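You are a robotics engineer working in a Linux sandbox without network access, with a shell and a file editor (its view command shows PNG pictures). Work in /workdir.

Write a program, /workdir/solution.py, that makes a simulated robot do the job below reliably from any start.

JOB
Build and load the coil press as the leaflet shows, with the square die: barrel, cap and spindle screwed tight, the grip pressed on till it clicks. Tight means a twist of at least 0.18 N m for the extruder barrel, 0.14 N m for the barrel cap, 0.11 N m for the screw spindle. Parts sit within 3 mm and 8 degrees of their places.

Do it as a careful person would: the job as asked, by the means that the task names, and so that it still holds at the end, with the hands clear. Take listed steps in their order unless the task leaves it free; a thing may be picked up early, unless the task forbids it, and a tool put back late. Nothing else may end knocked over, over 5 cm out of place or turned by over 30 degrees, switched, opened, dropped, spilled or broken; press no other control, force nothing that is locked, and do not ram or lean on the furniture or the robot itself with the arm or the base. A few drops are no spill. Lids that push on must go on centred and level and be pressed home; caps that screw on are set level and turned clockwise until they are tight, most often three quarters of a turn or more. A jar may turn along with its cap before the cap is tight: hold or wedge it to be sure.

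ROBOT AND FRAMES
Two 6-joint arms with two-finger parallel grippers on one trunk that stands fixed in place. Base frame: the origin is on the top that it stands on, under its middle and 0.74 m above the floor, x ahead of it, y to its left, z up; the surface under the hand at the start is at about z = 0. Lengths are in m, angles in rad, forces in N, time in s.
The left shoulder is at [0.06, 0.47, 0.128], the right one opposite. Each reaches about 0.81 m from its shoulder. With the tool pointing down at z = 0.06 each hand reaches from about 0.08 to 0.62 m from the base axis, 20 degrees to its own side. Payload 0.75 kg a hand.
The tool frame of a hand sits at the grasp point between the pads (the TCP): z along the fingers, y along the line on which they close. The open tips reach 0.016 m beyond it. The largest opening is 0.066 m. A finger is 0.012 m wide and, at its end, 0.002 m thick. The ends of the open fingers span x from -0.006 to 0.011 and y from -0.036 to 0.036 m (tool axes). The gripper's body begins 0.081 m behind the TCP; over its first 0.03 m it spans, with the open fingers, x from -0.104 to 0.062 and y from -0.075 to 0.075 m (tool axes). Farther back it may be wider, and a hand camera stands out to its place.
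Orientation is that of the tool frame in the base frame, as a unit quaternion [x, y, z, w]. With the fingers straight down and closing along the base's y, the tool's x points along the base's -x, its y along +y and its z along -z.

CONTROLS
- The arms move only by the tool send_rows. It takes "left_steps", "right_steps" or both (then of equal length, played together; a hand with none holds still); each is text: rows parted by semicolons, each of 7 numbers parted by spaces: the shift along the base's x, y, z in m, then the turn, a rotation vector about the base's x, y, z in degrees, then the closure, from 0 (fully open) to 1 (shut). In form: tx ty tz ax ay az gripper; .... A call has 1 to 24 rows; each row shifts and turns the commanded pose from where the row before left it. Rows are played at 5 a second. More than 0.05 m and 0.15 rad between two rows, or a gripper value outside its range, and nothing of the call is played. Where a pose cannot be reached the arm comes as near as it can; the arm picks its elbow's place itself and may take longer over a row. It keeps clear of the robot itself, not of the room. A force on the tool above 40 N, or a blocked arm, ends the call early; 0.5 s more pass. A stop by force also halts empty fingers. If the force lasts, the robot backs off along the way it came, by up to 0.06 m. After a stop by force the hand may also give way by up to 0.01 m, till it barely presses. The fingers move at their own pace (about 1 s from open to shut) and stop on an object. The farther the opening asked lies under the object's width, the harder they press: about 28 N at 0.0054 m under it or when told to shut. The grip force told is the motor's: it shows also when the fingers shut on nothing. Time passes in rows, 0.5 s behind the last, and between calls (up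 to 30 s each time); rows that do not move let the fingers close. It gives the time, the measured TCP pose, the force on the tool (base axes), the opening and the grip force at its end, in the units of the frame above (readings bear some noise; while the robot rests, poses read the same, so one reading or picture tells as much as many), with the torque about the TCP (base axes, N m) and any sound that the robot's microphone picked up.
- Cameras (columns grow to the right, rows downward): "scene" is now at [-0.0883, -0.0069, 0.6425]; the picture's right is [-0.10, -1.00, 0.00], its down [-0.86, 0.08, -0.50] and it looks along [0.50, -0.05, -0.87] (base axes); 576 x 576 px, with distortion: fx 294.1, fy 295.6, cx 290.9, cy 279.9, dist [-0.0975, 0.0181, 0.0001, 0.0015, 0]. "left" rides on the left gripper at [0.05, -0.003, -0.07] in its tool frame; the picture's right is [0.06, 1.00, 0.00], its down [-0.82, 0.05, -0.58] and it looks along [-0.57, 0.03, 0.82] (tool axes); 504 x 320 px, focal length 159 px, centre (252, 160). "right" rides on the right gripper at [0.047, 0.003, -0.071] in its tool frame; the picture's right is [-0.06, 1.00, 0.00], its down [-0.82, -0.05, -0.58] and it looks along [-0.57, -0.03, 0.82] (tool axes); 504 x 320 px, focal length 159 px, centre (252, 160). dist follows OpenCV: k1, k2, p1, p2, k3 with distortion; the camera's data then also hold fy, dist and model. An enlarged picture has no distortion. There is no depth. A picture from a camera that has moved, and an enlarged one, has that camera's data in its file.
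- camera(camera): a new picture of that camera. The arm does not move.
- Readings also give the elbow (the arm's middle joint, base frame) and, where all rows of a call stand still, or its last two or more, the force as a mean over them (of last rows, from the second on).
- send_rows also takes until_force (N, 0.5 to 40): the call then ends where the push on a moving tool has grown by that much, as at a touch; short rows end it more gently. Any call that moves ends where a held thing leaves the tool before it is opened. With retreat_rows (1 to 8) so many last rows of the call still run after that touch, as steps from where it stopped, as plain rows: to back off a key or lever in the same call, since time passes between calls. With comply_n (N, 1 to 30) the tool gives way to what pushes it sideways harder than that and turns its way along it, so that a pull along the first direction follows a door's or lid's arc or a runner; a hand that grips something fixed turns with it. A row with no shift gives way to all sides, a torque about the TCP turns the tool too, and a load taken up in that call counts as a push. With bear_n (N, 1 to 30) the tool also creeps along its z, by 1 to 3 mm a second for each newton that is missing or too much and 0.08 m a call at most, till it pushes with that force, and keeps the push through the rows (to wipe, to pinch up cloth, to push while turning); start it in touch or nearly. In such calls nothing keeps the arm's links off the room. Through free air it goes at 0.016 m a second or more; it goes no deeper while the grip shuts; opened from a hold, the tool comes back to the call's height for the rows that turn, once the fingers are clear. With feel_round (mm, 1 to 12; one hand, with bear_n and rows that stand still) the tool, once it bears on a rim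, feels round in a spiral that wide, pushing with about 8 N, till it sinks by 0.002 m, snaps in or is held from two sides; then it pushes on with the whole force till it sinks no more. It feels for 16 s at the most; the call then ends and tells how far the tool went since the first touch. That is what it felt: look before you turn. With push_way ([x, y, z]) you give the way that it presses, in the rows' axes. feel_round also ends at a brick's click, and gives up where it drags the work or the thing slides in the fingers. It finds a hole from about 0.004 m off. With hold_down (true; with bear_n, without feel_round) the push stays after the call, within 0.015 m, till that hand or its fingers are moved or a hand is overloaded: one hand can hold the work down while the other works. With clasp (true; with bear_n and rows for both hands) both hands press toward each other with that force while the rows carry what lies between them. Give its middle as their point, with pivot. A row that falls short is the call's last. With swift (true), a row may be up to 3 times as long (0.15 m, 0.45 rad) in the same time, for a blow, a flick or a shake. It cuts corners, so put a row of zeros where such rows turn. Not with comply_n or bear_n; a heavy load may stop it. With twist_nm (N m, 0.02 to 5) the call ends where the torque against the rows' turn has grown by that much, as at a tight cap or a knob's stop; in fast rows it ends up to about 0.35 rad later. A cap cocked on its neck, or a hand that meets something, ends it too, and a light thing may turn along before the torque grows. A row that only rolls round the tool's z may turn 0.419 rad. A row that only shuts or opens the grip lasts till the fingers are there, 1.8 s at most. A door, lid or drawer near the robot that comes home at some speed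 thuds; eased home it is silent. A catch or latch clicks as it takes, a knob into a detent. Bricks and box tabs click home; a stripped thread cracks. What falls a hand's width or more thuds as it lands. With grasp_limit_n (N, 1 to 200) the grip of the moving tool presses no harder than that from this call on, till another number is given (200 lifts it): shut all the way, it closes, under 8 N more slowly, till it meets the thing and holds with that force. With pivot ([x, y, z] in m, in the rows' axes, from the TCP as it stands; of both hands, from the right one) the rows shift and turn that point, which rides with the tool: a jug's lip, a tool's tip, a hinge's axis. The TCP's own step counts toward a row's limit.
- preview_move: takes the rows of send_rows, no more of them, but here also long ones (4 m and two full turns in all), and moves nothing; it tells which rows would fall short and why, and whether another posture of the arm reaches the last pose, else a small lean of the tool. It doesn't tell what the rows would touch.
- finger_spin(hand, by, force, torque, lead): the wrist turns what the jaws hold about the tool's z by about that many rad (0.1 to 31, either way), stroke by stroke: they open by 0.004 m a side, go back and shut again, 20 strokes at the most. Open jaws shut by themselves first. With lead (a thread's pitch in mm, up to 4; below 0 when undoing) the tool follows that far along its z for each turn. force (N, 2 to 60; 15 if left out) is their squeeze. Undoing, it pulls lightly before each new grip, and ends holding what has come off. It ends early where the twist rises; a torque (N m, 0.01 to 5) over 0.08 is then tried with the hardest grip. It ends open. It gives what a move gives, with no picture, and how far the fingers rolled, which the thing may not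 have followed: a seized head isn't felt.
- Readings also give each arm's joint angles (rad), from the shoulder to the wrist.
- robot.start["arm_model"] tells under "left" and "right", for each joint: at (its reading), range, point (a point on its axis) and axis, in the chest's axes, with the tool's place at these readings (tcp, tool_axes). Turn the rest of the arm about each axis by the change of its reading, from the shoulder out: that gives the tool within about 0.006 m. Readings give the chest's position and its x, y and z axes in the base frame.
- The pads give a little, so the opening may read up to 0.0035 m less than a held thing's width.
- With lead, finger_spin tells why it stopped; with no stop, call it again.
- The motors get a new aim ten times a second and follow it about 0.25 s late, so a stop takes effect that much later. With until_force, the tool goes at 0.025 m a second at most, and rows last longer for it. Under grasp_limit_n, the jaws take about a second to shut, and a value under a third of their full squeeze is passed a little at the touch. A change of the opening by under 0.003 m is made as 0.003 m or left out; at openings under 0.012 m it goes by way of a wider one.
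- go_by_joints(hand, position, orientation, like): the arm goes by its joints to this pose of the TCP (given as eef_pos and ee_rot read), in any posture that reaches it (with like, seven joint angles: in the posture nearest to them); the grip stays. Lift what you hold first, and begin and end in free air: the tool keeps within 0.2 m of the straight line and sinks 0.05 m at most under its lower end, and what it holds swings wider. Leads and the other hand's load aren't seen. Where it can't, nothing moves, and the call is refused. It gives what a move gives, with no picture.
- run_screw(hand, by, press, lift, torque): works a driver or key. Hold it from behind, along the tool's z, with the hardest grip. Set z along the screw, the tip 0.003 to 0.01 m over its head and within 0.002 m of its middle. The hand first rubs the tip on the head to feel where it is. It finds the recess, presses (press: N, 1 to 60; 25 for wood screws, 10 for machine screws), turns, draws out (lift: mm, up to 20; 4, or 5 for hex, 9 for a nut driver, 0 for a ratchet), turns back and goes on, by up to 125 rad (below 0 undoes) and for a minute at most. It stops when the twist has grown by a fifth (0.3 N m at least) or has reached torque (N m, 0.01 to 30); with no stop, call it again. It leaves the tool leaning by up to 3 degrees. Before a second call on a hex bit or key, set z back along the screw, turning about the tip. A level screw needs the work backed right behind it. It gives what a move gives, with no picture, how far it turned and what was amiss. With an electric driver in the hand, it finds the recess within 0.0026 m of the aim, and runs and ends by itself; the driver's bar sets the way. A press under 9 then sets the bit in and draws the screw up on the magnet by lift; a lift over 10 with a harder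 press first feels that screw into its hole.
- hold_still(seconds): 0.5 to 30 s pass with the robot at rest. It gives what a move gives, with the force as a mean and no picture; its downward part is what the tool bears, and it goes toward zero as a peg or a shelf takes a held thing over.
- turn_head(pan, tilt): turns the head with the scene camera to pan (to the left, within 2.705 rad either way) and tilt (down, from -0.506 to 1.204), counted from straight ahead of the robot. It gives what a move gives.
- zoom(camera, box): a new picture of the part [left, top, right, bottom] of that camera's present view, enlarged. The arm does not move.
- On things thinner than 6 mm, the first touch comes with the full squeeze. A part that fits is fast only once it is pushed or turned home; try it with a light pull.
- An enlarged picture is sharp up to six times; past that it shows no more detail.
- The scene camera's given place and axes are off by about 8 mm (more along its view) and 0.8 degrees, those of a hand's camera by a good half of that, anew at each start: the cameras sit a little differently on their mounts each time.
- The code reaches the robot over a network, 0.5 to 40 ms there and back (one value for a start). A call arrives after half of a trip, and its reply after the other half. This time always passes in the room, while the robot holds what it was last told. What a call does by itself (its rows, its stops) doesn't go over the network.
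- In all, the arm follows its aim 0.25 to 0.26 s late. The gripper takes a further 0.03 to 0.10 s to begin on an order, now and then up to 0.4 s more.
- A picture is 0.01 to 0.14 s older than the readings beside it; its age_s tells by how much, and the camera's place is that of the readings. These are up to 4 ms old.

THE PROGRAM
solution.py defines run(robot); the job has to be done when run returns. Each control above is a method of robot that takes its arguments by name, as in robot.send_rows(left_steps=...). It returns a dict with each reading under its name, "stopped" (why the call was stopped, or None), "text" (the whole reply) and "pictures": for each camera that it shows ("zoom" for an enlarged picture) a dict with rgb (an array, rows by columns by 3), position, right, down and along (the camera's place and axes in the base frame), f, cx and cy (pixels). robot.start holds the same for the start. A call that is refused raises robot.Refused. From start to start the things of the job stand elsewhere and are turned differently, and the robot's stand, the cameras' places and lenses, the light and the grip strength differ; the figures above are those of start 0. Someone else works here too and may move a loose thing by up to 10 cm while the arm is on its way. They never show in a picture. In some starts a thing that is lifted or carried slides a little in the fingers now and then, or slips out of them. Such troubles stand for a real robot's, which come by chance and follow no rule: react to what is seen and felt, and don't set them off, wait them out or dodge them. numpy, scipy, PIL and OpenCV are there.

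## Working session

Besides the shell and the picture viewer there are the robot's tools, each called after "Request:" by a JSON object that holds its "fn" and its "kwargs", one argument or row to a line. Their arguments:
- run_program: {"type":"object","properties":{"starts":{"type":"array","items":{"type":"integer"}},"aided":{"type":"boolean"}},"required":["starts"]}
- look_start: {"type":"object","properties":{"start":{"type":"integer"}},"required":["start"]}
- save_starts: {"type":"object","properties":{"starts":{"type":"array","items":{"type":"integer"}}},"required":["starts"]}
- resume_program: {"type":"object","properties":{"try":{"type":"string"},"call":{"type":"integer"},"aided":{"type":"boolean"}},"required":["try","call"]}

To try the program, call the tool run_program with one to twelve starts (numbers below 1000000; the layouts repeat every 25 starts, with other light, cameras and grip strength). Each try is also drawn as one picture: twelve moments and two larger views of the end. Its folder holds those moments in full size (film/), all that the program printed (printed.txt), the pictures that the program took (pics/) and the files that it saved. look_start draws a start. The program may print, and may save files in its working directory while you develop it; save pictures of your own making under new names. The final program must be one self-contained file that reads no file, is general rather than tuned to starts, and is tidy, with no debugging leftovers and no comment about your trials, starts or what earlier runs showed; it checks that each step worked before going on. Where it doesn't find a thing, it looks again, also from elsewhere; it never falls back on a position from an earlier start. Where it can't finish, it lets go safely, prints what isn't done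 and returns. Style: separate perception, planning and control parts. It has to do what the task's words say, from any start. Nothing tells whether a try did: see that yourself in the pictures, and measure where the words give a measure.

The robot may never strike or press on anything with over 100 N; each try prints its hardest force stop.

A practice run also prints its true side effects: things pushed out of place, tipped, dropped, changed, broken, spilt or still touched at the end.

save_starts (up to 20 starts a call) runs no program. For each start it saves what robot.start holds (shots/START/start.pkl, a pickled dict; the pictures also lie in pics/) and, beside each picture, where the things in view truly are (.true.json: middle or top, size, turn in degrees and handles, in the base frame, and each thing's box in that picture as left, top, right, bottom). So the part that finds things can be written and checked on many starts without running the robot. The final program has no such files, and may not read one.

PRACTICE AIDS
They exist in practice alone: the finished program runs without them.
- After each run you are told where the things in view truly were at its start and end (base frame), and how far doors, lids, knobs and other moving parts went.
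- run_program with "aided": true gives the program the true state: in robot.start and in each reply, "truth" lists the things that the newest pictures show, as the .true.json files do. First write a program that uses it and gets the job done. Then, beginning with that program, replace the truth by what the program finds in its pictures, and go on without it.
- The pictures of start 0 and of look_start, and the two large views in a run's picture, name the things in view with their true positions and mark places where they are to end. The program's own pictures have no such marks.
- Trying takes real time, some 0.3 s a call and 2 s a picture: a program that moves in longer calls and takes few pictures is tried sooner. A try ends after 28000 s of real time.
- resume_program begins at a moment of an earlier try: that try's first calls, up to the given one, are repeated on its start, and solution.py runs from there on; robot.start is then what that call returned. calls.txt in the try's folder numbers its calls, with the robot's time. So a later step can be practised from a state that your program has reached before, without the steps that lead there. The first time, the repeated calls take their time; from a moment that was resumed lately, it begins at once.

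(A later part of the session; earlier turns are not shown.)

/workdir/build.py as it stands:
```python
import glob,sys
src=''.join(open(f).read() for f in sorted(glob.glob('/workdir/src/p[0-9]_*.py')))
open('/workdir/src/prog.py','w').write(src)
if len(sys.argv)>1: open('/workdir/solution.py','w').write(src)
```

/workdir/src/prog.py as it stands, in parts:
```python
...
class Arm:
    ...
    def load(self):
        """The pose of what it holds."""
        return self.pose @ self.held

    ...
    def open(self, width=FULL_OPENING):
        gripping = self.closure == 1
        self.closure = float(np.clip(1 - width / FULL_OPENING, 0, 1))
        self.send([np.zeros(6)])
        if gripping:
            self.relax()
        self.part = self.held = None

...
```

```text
truly, at the end (base frame, m): extruder stand middle [0.529, -0.075, 0.046], turned 90.0 degrees; white clay plug middle [0.529, -0.076, 0.122], turned -39.0 degrees; extruder barrel middle [0.529, -0.075, 0.114], turned 56.0 degrees; barrel cap middle [0.529, -0.075, 0.161], turned 13.0 degrees; screw spindle middle [0.529, -0.075, 0.193], turned -107.0 degrees; black hand grip middle [0.529, -0.075, 0.227], turned 86.0 degrees; blue towel middle [0.322, -0.541, 0.019], its own corners [[0.266, -0.623, 0.001], [0.216, -0.476, 0.002], [0.312, -0.466, 0.029], [0.437, -0.581, 0.001]], 25% lying open; teal t-shirt middle [0.382, 0.415, 0.035], its own corners (two of the hem, then the upper outer ends) [[0.462, 0.409, 0.002], [0.383, 0.389, 0.001], [0.364, 0.513, 0.001], [0.442, 0.341, 0.003]], the middle of its top edge [0.289, 0.467, 0.002], 18% lying open; folded teal t-shirt middle [0.546, 0.668, 0.031], turned 91.0 degrees; folded teal t-shirt middle [0.537, 0.663, 0.01], turned 89.0 degrees; round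 die middle [0.58, -0.365, 0.023], turned 90.0 degrees
The sealing ring is in place.
The square die is in place.
The extruder barrel is down and turns no more under a twist of 0.23 N m.
The extruder barrel is in place.
The terracotta clay plug is in place.
The white clay plug is in place.
Trouble: the extruder piston does not lie as it was seen.
The extruder piston is in place.
The barrel cap is down and turns no more under a twist of 0.18 N m.
The barrel cap is in place.
The screw spindle is down and turns no more under a twist of 0.14 N m.
The screw spindle is in place.
The black hand grip is in place.
The coil press is built and loaded.

start 1108: the program ran to its end; ended at 1265 s after 597 calls; force stops 0; side effects: none; picture: runs/072_start1108/film.png
truly, at the start (base frame, m): extruder stand middle [0.17, -0.025, 0.046], turned -90.0 degrees; sealing ring middle [0.21, 0.245, 0.023], turned -90.0 degrees; square die middle [0.12, 0.195, 0.023], turned -90.0 degrees; terracotta clay plug middle [0.236, -0.213, 0.024], turned 29.0 degrees; white clay plug middle [0.13, -0.137, 0.024], turned 170.0 degrees; extruder piston middle [0.034, -0.185, 0.01], turned 180.0 degrees; extruder barrel middle [0.022, 0.281, 0.029], turned 123.0 degrees; barrel cap middle [0.33, -0.169, 0.02], turned 162.0 degrees; screw spindle middle [0.297, -0.283, 0.024], turned -8.0 degrees; black hand grip middle [0.194, -0.317, 0.022], turned -40.0 degrees; coil press leaflet middle [0.493, 0.004, 0.133], turned -88.0 degrees; strap die middle [0.12, 0.125, 0.023], turned -90.0 degrees; coil press ware board middle [0.19, -0.025, 0.02], turned -90.0 degrees; round die middle [0.12, 0.265, 0.023], turned -90.0 degrees; blue towel middle [0.377, 0.441, 0.019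], its own corners [[0.434, 0.523, 0.001], [0.484, 0.376, 0.002], [0.388, 0.366, 0.029], [0.263, 0.481, 0.001]], 25% lying open; teal t-shirt middle [0.318, -0.515, 0.035], its own corners (two of the hem, then the upper outer ends) [[0.238, -0.509, 0.002], [0.317, -0.489, 0.001], [0.336, -0.613, 0.001], [0.258, -0.442, 0.003]], the middle of its top edge [0.411, -0.567, 0.002], 18% lying open
truly, at the end (base frame, m): extruder stand middle [0.17, -0.025, 0.046], turned -89.0 degrees; sealing ring middle [0.169, -0.025, 0.064], turned -137.0 degrees; extruder barrel middle [0.17, -0.025, 0.114], turned 146.0 degrees; barrel cap middle [0.17, -0.025, 0.161], turned 92.0 degrees; black hand grip middle [0.17, -0.025, 0.227], turned 55.0 degrees; teal t-shirt middle [0.318, -0.515, 0.035], its own corners (two of the hem, then the upper outer ends) [[0.238, -0.509, 0.002], [0.317, -0.489, 0.001], [0.336, -0.613, 0.001], [0.258, -0.442, 0.003]], the middle of its top edge [0.411, -0.567, 0.002], 18% lying open; blue towel middle [0.377, 0.441, 0.019], its own corners [[0.434, 0.523, 0.001], [0.484, 0.376, 0.002], [0.388, 0.366, 0.029], [0.263, 0.481, 0.001]], 25% lying open; folded teal t-shirt middle [0.155, -0.768, 0.031], turned -89.0 degrees; folded teal t-shirt middle [0.163, -0.763, 0.01], turned -91.0 degrees
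The sealing ring is in place.
The square die is in place.
The extruder barrel is down and turns no more under a twist of 0.23 N m.
The extruder barrel is in place.
The terracotta clay plug is in place.
The white clay plug is in place.
The extruder piston is in place.
The barrel cap is down and turns no more under a twist of 0.18 N m.
The barrel cap is in place.
The screw spindle is down and turns no more under a twist of 0.14 N m.
The screw spindle is in place.
The black hand grip is in place.
The coil press is built and loaded.
```

```bash
cd /workdir && ls runs/072_start1124 && grep -n -i "stop" runs/072_start1124/calls.txt | cut -c1-260 | head -40; head -5 runs/072_start1124/calls.txt | cut -c1-200
```

```text
calls.txt
film
film.png
pics
printed.txt
solution.py
1 1.8 s turn_head
2 1.8 s camera
3 7.2 s send_rows
4 11.1 s send_rows
5 16.4 s send_rows
```

View /workdir/runs/072_start1124/film.png

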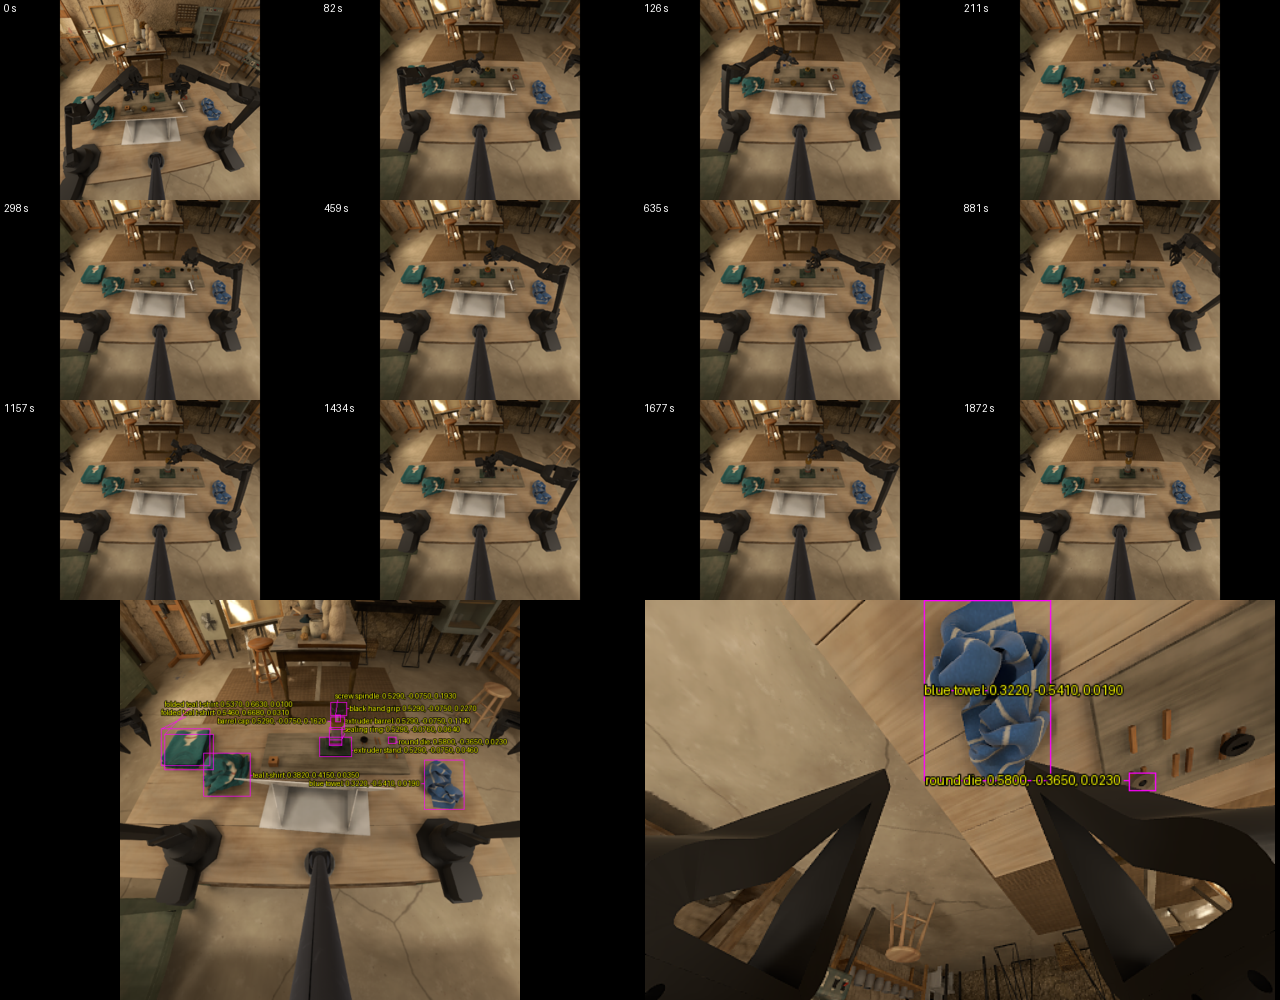

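```bash
cd /workdir && cat mk.sh tr.sh && ./mk.sh && head -c 600 solution.py
```

```text
#!/bin/bash
# mk.sh            -> dev wrapper for a full run;  mk.sh RUN TAG [upto] -> resume wrapper
cd /workdir; python build.py
if [ -z "$1" ]; then
printf "import sys; sys.path.insert(0,'/workdir/src')\nimport dw\ndef run(robot): dw.full(robot)\n" > solution.py
else
d=$(ls -d /workdir/runs/$1* | head -1)
printf "import sys; sys.path.insert(0,'/workdir/src')\nimport dw\ndef run(robot): dw.resume(robot,'$d/ck_$2.pkl',${3:-9})\n" > solution.py
basename $d; grep "checkpoint $2 " $d/trace.txt
fi
#!/bin/bash
# tr.sh RUNPREFIX from to [grep -v pattern]
d=$(ls -d /workdir/runs/$1* | head -1)
awk -F'[# ]' -v a=$2 -v b=$3 '$2>=a && $2<=b' $d/trace.txt | grep -v -E "${4:-zzzz}" | sed -E 's/ t[0-9]+ / /; s/ [0-9.]+s mid-stand/ m/; s/TRUE mid-stand/T/; s/-0\.00/0/g; s/0\.00/0/g; s/1\.00/1/g' | cut -c1-175
import sys; sys.path.insert(0,'/workdir/src')
import dw
def run(robot): dw.full(robot)
```

Request:
{"fn": "run_program", "kwargs": {
  "starts": [1124,1102],
  "aided": true
}}

```text
start 1124: the program ran to its end; ended at 1670 s after 746 calls; force stops 0; side effects: none; picture: runs/073_start1124/film.png
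truly, at the start (base frame, m): extruder stand middle [0.53, -0.075, 0.046], turned 90.0 degrees; sealing ring middle [0.49, -0.345, 0.023], turned 90.0 degrees; square die middle [0.58, -0.295, 0.023], turned 90.0 degrees; terracotta clay plug middle [0.394, -0.023, 0.024], turned 3.0 degrees; white clay plug middle [0.665, 0.101, 0.016], turned 88.0 degrees; extruder piston middle [0.653, 0.158, 0.016], turned -167.0 degrees; extruder barrel middle [0.373, -0.282, 0.032], turned -168.0 degrees; barrel cap middle [0.411, 0.054, 0.023], turned 67.0 degrees; screw spindle middle [0.408, 0.182, 0.024], turned 19.0 degrees; black hand grip middle [0.563, 0.222, 0.022], turned -84.0 degrees; coil press leaflet middle [0.214, 0.012, 0.133], turned 85.0 degrees; coil press ware board middle [0.51, -0.075, 0.02], turned 90.0 degrees; strap die middle [0.58, -0.225, 0.023], turned 90.0 degrees; round die middle [0.58, -0.365, 0.023], turned 90.0 degrees; teal t-shirt middle [0.382, 0.415, 0.035], its own corners (two of the hem, then the upper outer ends) [[0.462, 0.409, 0.002], [0.383, 0.389, 0.001], [0.364, 0.513, 0.001], [0.442, 0.341, 0.003]], the middle of its top edge [0.289, 0.467, 0.002], 18% lying open; blue towel middle [0.322, -0.541, 0.019], its own corners [[0.266, -0.623, 0.001], [0.216, -0.476, 0.002], [0.312, -0.466, 0.029], [0.437, -0.581, 0.001]], 25% lying open
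truly, at the end (base frame, m): extruder stand middle [0.529, -0.075, 0.046], turned 90.0 degrees; sealing ring middle [0.53, -0.075, 0.064], turned 87.0 degrees; terracotta clay plug middle [0.53, -0.076, 0.098], turned -41.0 degrees; white clay plug middle [0.529, -0.075, 0.122], turned -113.0 degrees; extruder piston middle [0.529, -0.074, 0.144], turned 125.0 degrees; extruder barrel middle [0.529, -0.075, 0.114], turned 62.0 degrees; barrel cap middle [0.529, -0.075, 0.161], turned -131.0 degrees; screw spindle middle [0.529, -0.075, 0.193], turned -146.0 degrees; black hand grip middle [0.529, -0.075, 0.227], turned -146.0 degrees; blue towel middle [0.322, -0.541, 0.019], its own corners [[0.266, -0.623, 0.001], [0.216, -0.476, 0.002], [0.312, -0.466, 0.029], [0.437, -0.581, 0.001]], 25% lying open; teal t-shirt middle [0.382, 0.415, 0.035], its own corners (two of the hem, then the upper outer ends) [[0.462, 0.409, 0.002], [0.383, 0.389, 0.001], [0.364, 0.513, 0.001], [0.442, 0.341, 0.003]], the middle of its top edge [0.289, 0.467, 0.002], 18% lying open; folded teal t-shirt middle [0.546, 0.668, 0.031], turned 91.0 degrees; folded teal t-shirt middle [0.537, 0.663, 0.01], turned 89.0 degrees; round die middle [0.58, -0.365, 0.023], turned 90.0 degrees
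#98 The sealing ring is in place.
#132 The square die is in place.
#257 The extruder barrel is down and turns no more under a twist of 0.23 N m.
#259 The extruder barrel is in place.
#285 The terracotta clay plug is in place.
#346 The white clay plug is in place.
#401 The extruder piston is in place.
#525 The barrel cap is down and turns no more under a twist of 0.18 N m.
#527 The barrel cap is in place.
#675 The screw spindle is down and turns no more under a twist of 0.14 N m.
#677 The screw spindle is in place.
#744 The black hand grip is in place.
#744 The coil press is built and loaded.

start 1102: the program ran to its end; ended at 1728 s after 782 calls; force stops 0; side effects: none; picture: runs/073_start1102/film.png
truly, at the start (base frame, m): extruder stand middle [0.53, -0.075, 0.046], turned 90.0 degrees; sealing ring middle [0.49, -0.345, 0.023], turned 90.0 degrees; square die middle [0.58, -0.295, 0.023], turned 90.0 degrees; terracotta clay plug middle [0.674, 0.051, 0.012], turned 25.0 degrees; white clay plug middle [0.403, -0.118, 0.024], turned 106.0 degrees; extruder piston middle [0.609, 0.042, 0.022], turned -149.0 degrees; extruder barrel middle [0.388, -0.328, 0.035], turned 101.0 degrees; barrel cap middle [0.481, 0.144, 0.023], turned 107.0 degrees; screw spindle middle [0.522, 0.29, 0.018], turned 60.0 degrees; black hand grip middle [0.628, 0.271, 0.02], turned -41.0 degrees; coil press leaflet middle [0.244, -0.032, 0.133], turned 93.0 degrees; folded teal t-shirt middle [0.546, 0.668, 0.031], turned 91.0 degrees; folded teal t-shirt middle [0.537, 0.663, 0.01], turned 89.0 degrees; teal t-shirt middle [0.382, 0.415, 0.035], its own corners (two of the hem, then the upper outer ends) [[0.462, 0.409, 0.002], [0.383, 0.389,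 0.001], [0.364, 0.513, 0.001], [0.442, 0.341, 0.003]], the middle of its top edge [0.289, 0.467, 0.002], 18% lying open; coil press ware board middle [0.51, -0.075, 0.02], turned 90.0 degrees; strap die middle [0.58, -0.225, 0.023], turned 90.0 degrees
truly, at the end (base frame, m): extruder stand middle [0.53, -0.075, 0.046], turned 90.0 degrees; sealing ring middle [0.53, -0.075, 0.064], turned 85.0 degrees; extruder barrel middle [0.53, -0.075, 0.114], turned 33.0 degrees; barrel cap middle [0.53, -0.075, 0.161], turned -104.0 degrees; screw spindle middle [0.53, -0.075, 0.193], turned -123.0 degrees; black hand grip middle [0.53, -0.075, 0.227], turned -177.0 degrees; blue towel middle [0.322, -0.541, 0.019], its own corners [[0.266, -0.623, 0.001], [0.216, -0.476, 0.002], [0.312, -0.466, 0.029], [0.437, -0.581, 0.001]], 25% lying open; teal t-shirt middle [0.382, 0.415, 0.035], its own corners (two of the hem, then the upper outer ends) [[0.462, 0.409, 0.002], [0.383, 0.389, 0.001], [0.364, 0.513, 0.001], [0.442, 0.341, 0.003]], the middle of its top edge [0.289, 0.467, 0.002], 18% lying open; folded teal t-shirt middle [0.546, 0.668, 0.031], turned 91.0 degrees; folded teal t-shirt middle [0.537, 0.663, 0.01], turned 89.0 degrees; round die middle [0.58, -0.365, 0.023], turned 90.0 degrees
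#104 The sealing ring is in place.
#134 The square die is in place.
#247 The extruder barrel is down and turns no more under a twist of 0.23 N m.
#249 The extruder barrel is in place.
#306 The terracotta clay plug is in place.
#317 Trouble: the white clay plug does not lie as it was seen.
#353 The white clay plug is in place.
#413 The extruder piston is in place.
#563 The barrel cap is down and turns no more under a twist of 0.18 N m.
#565 The barrel cap is in place.
#704 The screw spindle is down and turns no more under a twist of 0.14 N m.
#706 The screw spindle is in place.
#780 The black hand grip is in place.
#780 The coil press is built and loaded.
```

```bash
cd /workdir && python build.py x && cmp solution.py runs/sol_072.py; cat pm.py; ls runs/072_start1124/pics | wc -l; ls runs/072_start1124/pics | head -8;  ls runs/072_start1102/pics | tail -6; cat runs/072_start1124/printed.txt | head -5; sed -n '96,175p' runs/072_start1124/calls.txt | awk '{printf "%s:%s:%s ", $1,$2,substr($4,1,1)}'
```

```text
import cv2,sys,numpy as np,glob
run=sys.argv[1]
ims=[]
for i in sys.argv[2:]:
    f=glob.glob(f'/workdir/runs/{run}/pics/{int(i):03d}_*.png')[0]
    im=cv2.imread(f); k=min(504/im.shape[1],320/im.shape[0]); im=cv2.resize(im,None,fx=k,fy=k,interpolation=cv2.INTER_AREA)
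    c=np.zeros((320,504,3),np.uint8); c[:im.shape[0],:im.shape[1]]=im
    cv2.putText(c,i,(3,15),0,0.5,(0,255,255),1); ims.append(c)
while len(ims)%3: ims.append(ims[0]*0)
cv2.imwrite('/workdir/view/a.png',np.vstack([np.hstack(ims[i:i+3]) for i in range(0,len(ims),3)]))
328
000_left.json
000_left.png
000_right.json
000_right.png
000_scene.json
000_scene.png
002_scene.json
002_scene.png
856_zoom.json
856_zoom.png
862_zoom.json
862_zoom.png
869_zoom.json
869_zoom.png
The sealing ring is in place.
Trouble: stopped in row 12 (right hand): the held thing left the tool; the commanded pose is now the measured one.
Trouble: the square die slipped out of the fingers.
Trouble: the square die slipped out of the fingers.
The square die is in place.
96:268.0:s 97:269.4:s 98:275.0:s 99:276.9:s 100:276.9:z 101:279.5:s 102:285.4:s 103:290.1:s 104:290.1:z 105:292.6:s 106:298.0:s 107:299.9:s 108:299.9:z 109:301.8:s 110:302.7:s 111:303.6:s 112:304.6:s 113:305.7:s 114:307.2:s 115:307.3:z 116:311.3:s 117:312.9:s 118:318.3:s 119:320.2:s 120:320.2:z 121:320.2:z 122:320.3:z 123:320.3:z 124:320.3:z 125:320.4:z 126:351.1:s 127:356.9:s 128:358.2:s 129:358.3:z 130:361.0:s 131:365.4:s 132:365.4:z 133:367.3:s 134:368.2:s 135:369.1:s 136:370.1:s 137:371.2:s 138:373.4:s 139:374.9:s 140:380.3:s 141:382.5:s 142:382.5:z 143:382.5:z 144:382.6:z 145:382.6:z 146:382.6:z 147:382.7:z 148:413.4:s 149:419.2:s 150:420.3:s 151:420.4:z 152:423.3:s 153:427.5:s 154:427.5:z 155:429.1:s 156:430.1:s 157:431.0:s 158:431.9:s 159:433.6:s 160:435.1:s 161:435.1:z 162:441.3:s 163:441.4:z 164:443.3:s 165:443.3:z 166:445.3:s 167:446.2:s 168:447.2:s 169:449.1:s 170:451.1:s 171:452.3:s 172:454.9:s 173:454.9:z 174:456.3:s 175:457.9:s 
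```

```bash
cd /workdir && ls runs/072_start1102/pics/*.png | tail -34 | sed 's/.*\///; s/_zoom.png//' | tr '\n' ' '; echo; tail -125 runs/072_start1102/calls.txt | awk '{printf "%s:%s:%s ", $1,$2,substr($4,1,1)}'; echo; cat runs/072_start1102/pics/869_zoom.json | head -c 700; echo;  ls runs/072_start1124/pics/*.png | sed 's/.*\///; s/_zoom.png//' | tr '\n' ' ' | cut -c1-500
```

```text
760 770 771 773 774 777 778 782 795 796 797 801 802 803 806 807 808 809 810 811 816 818 819 822 827 829 839 840 843 851 854 856 862 869 
691:1575.5:s 692:1575.5:z 693:1576.2:z 694:1576.5:z 695:1585.8:s 696:1591.4:s 697:1594.9:s 698:1594.9:z 699:1596.7:s 700:1597.6:s 701:1598.5:s 702:1599.5:s 703:1600.9:s 704:1602.4:s 705:1602.4:z 706:1607.1:s 707:1607.1:z 708:1608.8:s 709:1610.5:s 710:1611.4:s 711:1612.9:s 712:1622.3:s 713:1628.1:s 714:1632.0:s 715:1637.6:s 716:1641.9:s 717:1641.9:z 718:1642.3:z 719:1642.8:z 720:1643.2:z 721:1649.2:s 722:1650.8:s 723:1650.8:z 724:1651.2:z 725:1653.4:s 726:1658.8:s 727:1660.1:s 728:1660.1:z 729:1661.8:s 730:1662.8:s 731:1663.7:s 732:1664.6:s 733:1665.5:s 734:1667.0:s 735:1668.6:s 736:1670.1:s 737:1679.1:s 738:1685.0:s 739:1690.4:s 740:1691.9:s 741:1691.9:z 742:1692.3:z 743:1692.8:z 744:1698.8:s 745:1704.2:s 746:1707.3:s 747:1707.3:z 748:1707.8:z 749:1708.5:z 750:1714.5:s 751:1718.4:s 752:1718.4:z 753:1718.4:z 754:1718.4:z 755:1718.5:z 756:1718.5:z 757:1718.5:z 758:1741.1:s 759:1746.8:s 760:1750.1:s 761:1750.1:z 762:1754.4:s 763:1754.4:z 764:1755.0:z 765:1769.6:s 766:1773.6:s 767:1773.6:z 768:1775.3:s 769:1776.2:s 770:1777.6:s 771:1779.1:s 772:1779.1:z 773:1780.9:s 774:1780.9:z 775:1782.5:s 776:1784.2:s 777:1785.1:s 778:1786.6:s 779:1796.6:s 780:1802.3:s 781:1805.8:s 782:1811.2:s 783:1815.1:s 784:1815.1:z 785:1815.5:z 786:1817.2:s 787:1822.4:s 788:1822.4:z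 789:1824.1:s 790:1825.0:s 791:1825.9:s 792:1826.8:s 793:1827.8:s 794:1829.2:s 795:1830.7:s 796:1830.7:z 797:1835.4:s 798:1835.4:z 799:1838.7:s 800:1838.7:z 801:1840.3:s 802:1841.2:s 803:1843.0:s 804:1845.3:s 805:1846.8:s 806:1846.8:z 807:1848.5:s 808:1849.4:s 809:1850.3:s 810:1851.9:s 811:1852.6:s 812:1857.9:s 813:1857.9:z 814:1863.6:s 815:1865.9:s 
{"position": [0.411, -0.1444, 0.3393], "right": [0.6057, 0.2374, 0.7595], "down": [0.1149, -0.9705, 0.2118], "along": [0.7874, -0.041, -0.6152], "f": 610.5, "cx": 290.5, "cy": 477.7, "age_s": 0.018}
000_left.png 000_right.png 000_scene.png 002_scene.png 009 010 011 012 013 014 015 017 018 019 020 021 025 026 032 035 037 043 046 050 057 058 063 067 069 073 078 085 090 093 099 102 105 117 123 128 133 140 146 147 148 149 150 151 156 159 170 171 172 173 174 175 180 183 190 193 195 203 210 214 219 225 230 232 241 249 275 298 310 322 328 331 332 333 334 337 338 339 340 341 342 347 350 356 358 360 369 375 381 382 388 396 399 411 415 420 423 425 432 439 445 446 449 459 463 474 478 484 488 490 496 5
```

```bash
cd /workdir && python pm.py 072_start1102 770 771 773 774 777 778 782 795 801 816 818 822 && cp view/a.png view/b.png && python pm.py 072_start1124 117 123 128 133 140 146 156 159 170 180 183 190
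```

```text
(no output)
```

View /workdir/view/b.png

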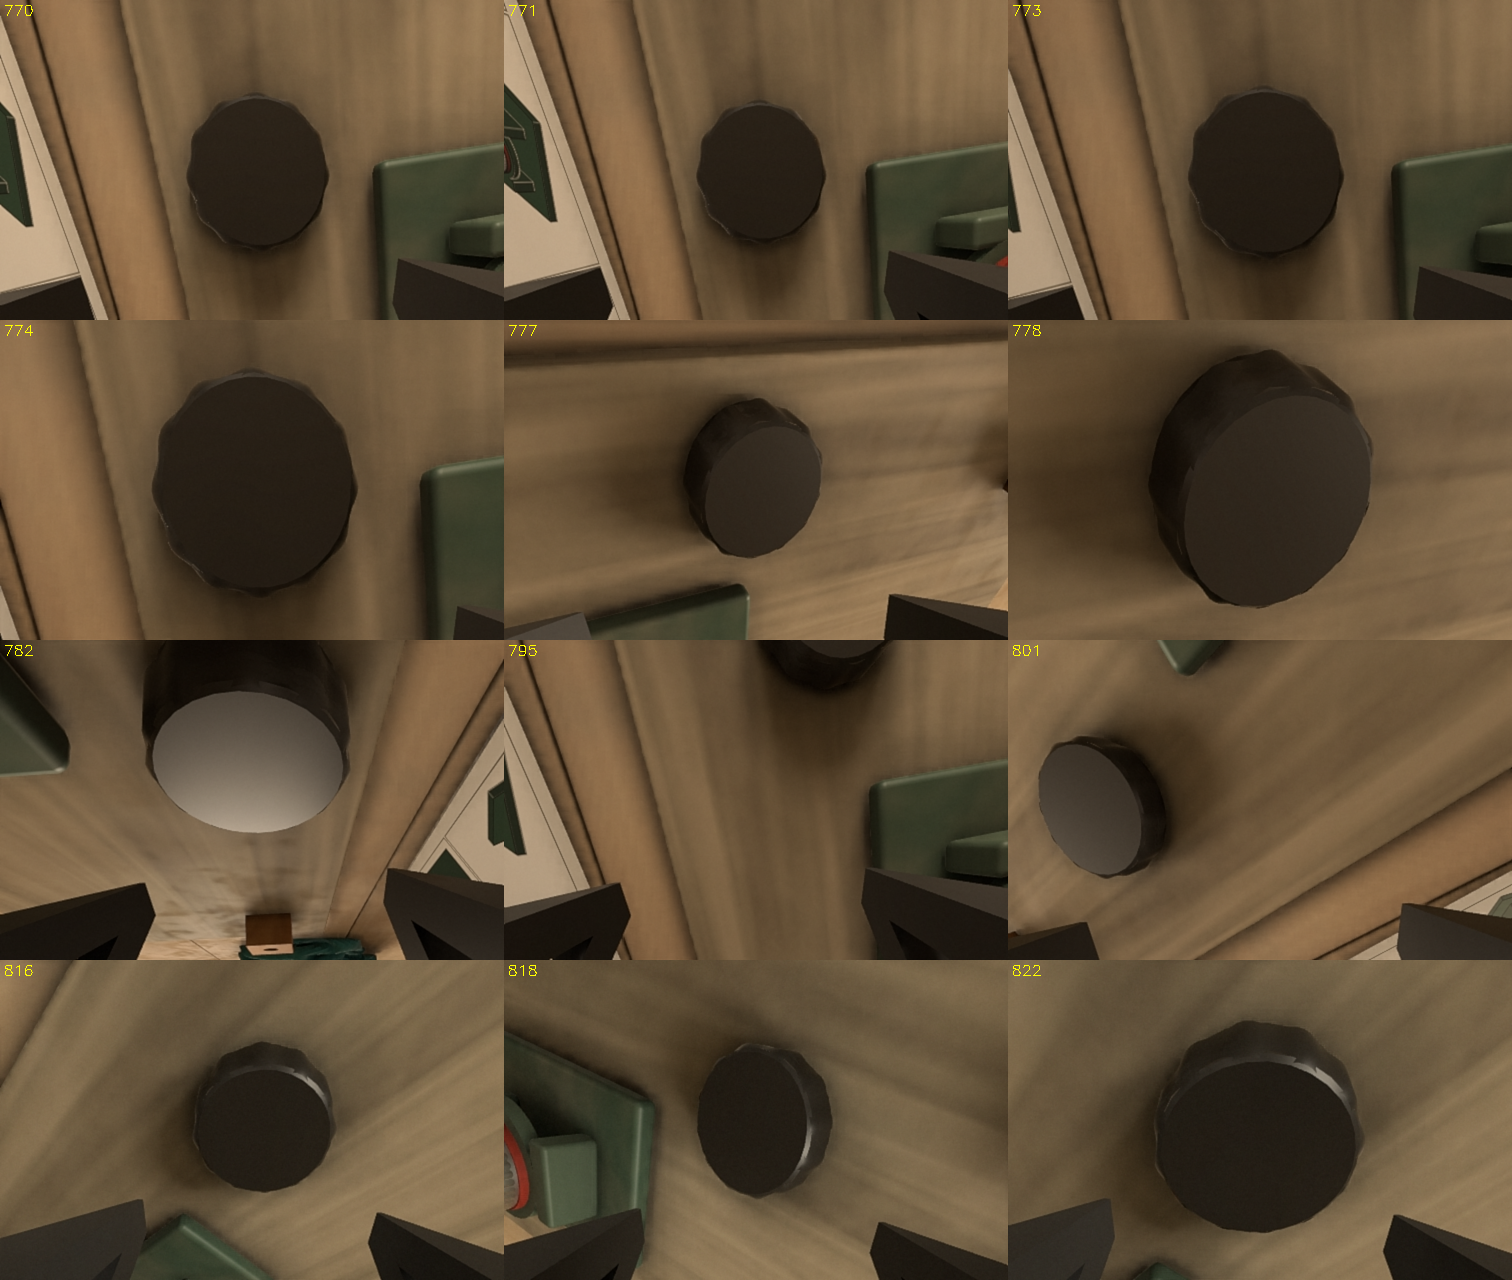

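```bash
cd /workdir && cat > /tmp/t.py <<'EOF'
import json,numpy as np,cv2
def pt(n,u,v,z=0.032):
    d=json.load(open(f'runs/072_start1102/pics/{n}_zoom.json')); im=cv2.imread(f'runs/072_start1102/pics/{n}_zoom.png')
    k=min(504/im.shape[1],320/im.shape[0]); u/=k; v/=k
    r=np.array(d['along'])+np.array(d['right'])*(u-d['cx'])/d['f']+np.array(d['down'])*(v-d['cy'])/d['f']
    p=np.array(d['position']); q=p+r*(z-p[2])/r[2]
    print(n,im.shape,'eye',p,'along',d['along'],'down',d['down'],'f %.0f c %.0f %.0f'%(d['f'],d['cx'],d['cy']),'->',np.round(q,4))
pt(770,258,172);pt(777,259,171);pt(778,270,180);pt(782,248,115);pt(795,322,-30);pt(801,82,167);pt(816,262,170)
EOF
python /tmp/t.py
```

```text
770 (320, 504, 3) eye [ 0.3914 -0.0163  0.2261] along [0.0532, -0.3184, -0.9465] down [-0.134, -0.9415, 0.3092] f 421 c 273 384 -> [0.4063 0.0116 0.032 ]
777 (320, 504, 3) eye [ 0.3285 -0.0969  0.1794] along [0.8051, 0.328, -0.4941] down [0.5882, -0.3358, 0.7356] f 406 c 264 395 -> [ 0.4068 -0.0153  0.032 ]
778 (320, 504, 3) eye [ 0.3285 -0.0968  0.1795] along [0.8053, 0.3282, -0.4938] down [0.588, -0.3359, 0.7357] f 654 c 279 541 -> [ 0.4069 -0.0151  0.032 ]
782 (320, 504, 3) eye [ 0.4273 -0.099   0.1005] along [0.024, 0.9956, -0.0903] down [0.0472, 0.0892, 0.9949] f 322 c 292 324 -> [ 0.4393 -0.013   0.032 ]
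795 (320, 504, 3) eye [ 0.3986 -0.0137  0.1802] along [0.0471, -0.3256, -0.9444] down [-0.162, -0.9353, 0.3145] f 325 c 265 325 -> [0.4449 0.0645 0.032 ]
801 (320, 504, 3) eye [ 0.4175 -0.0749  0.2145] along [-0.3874, 0.5269, -0.7565] down [-0.7615, 0.2797, 0.5847] f 418 c 270 388 -> [0.4662 0.0697 0.032 ]
816 (320, 504, 3) eye [0.4077 0.1195 0.1642] along [0.5614, -0.556, -0.613] down [0.527, -0.331, 0.7828] f 359 c 245 313 -> [0.4618 0.0645 0.032 ]
```

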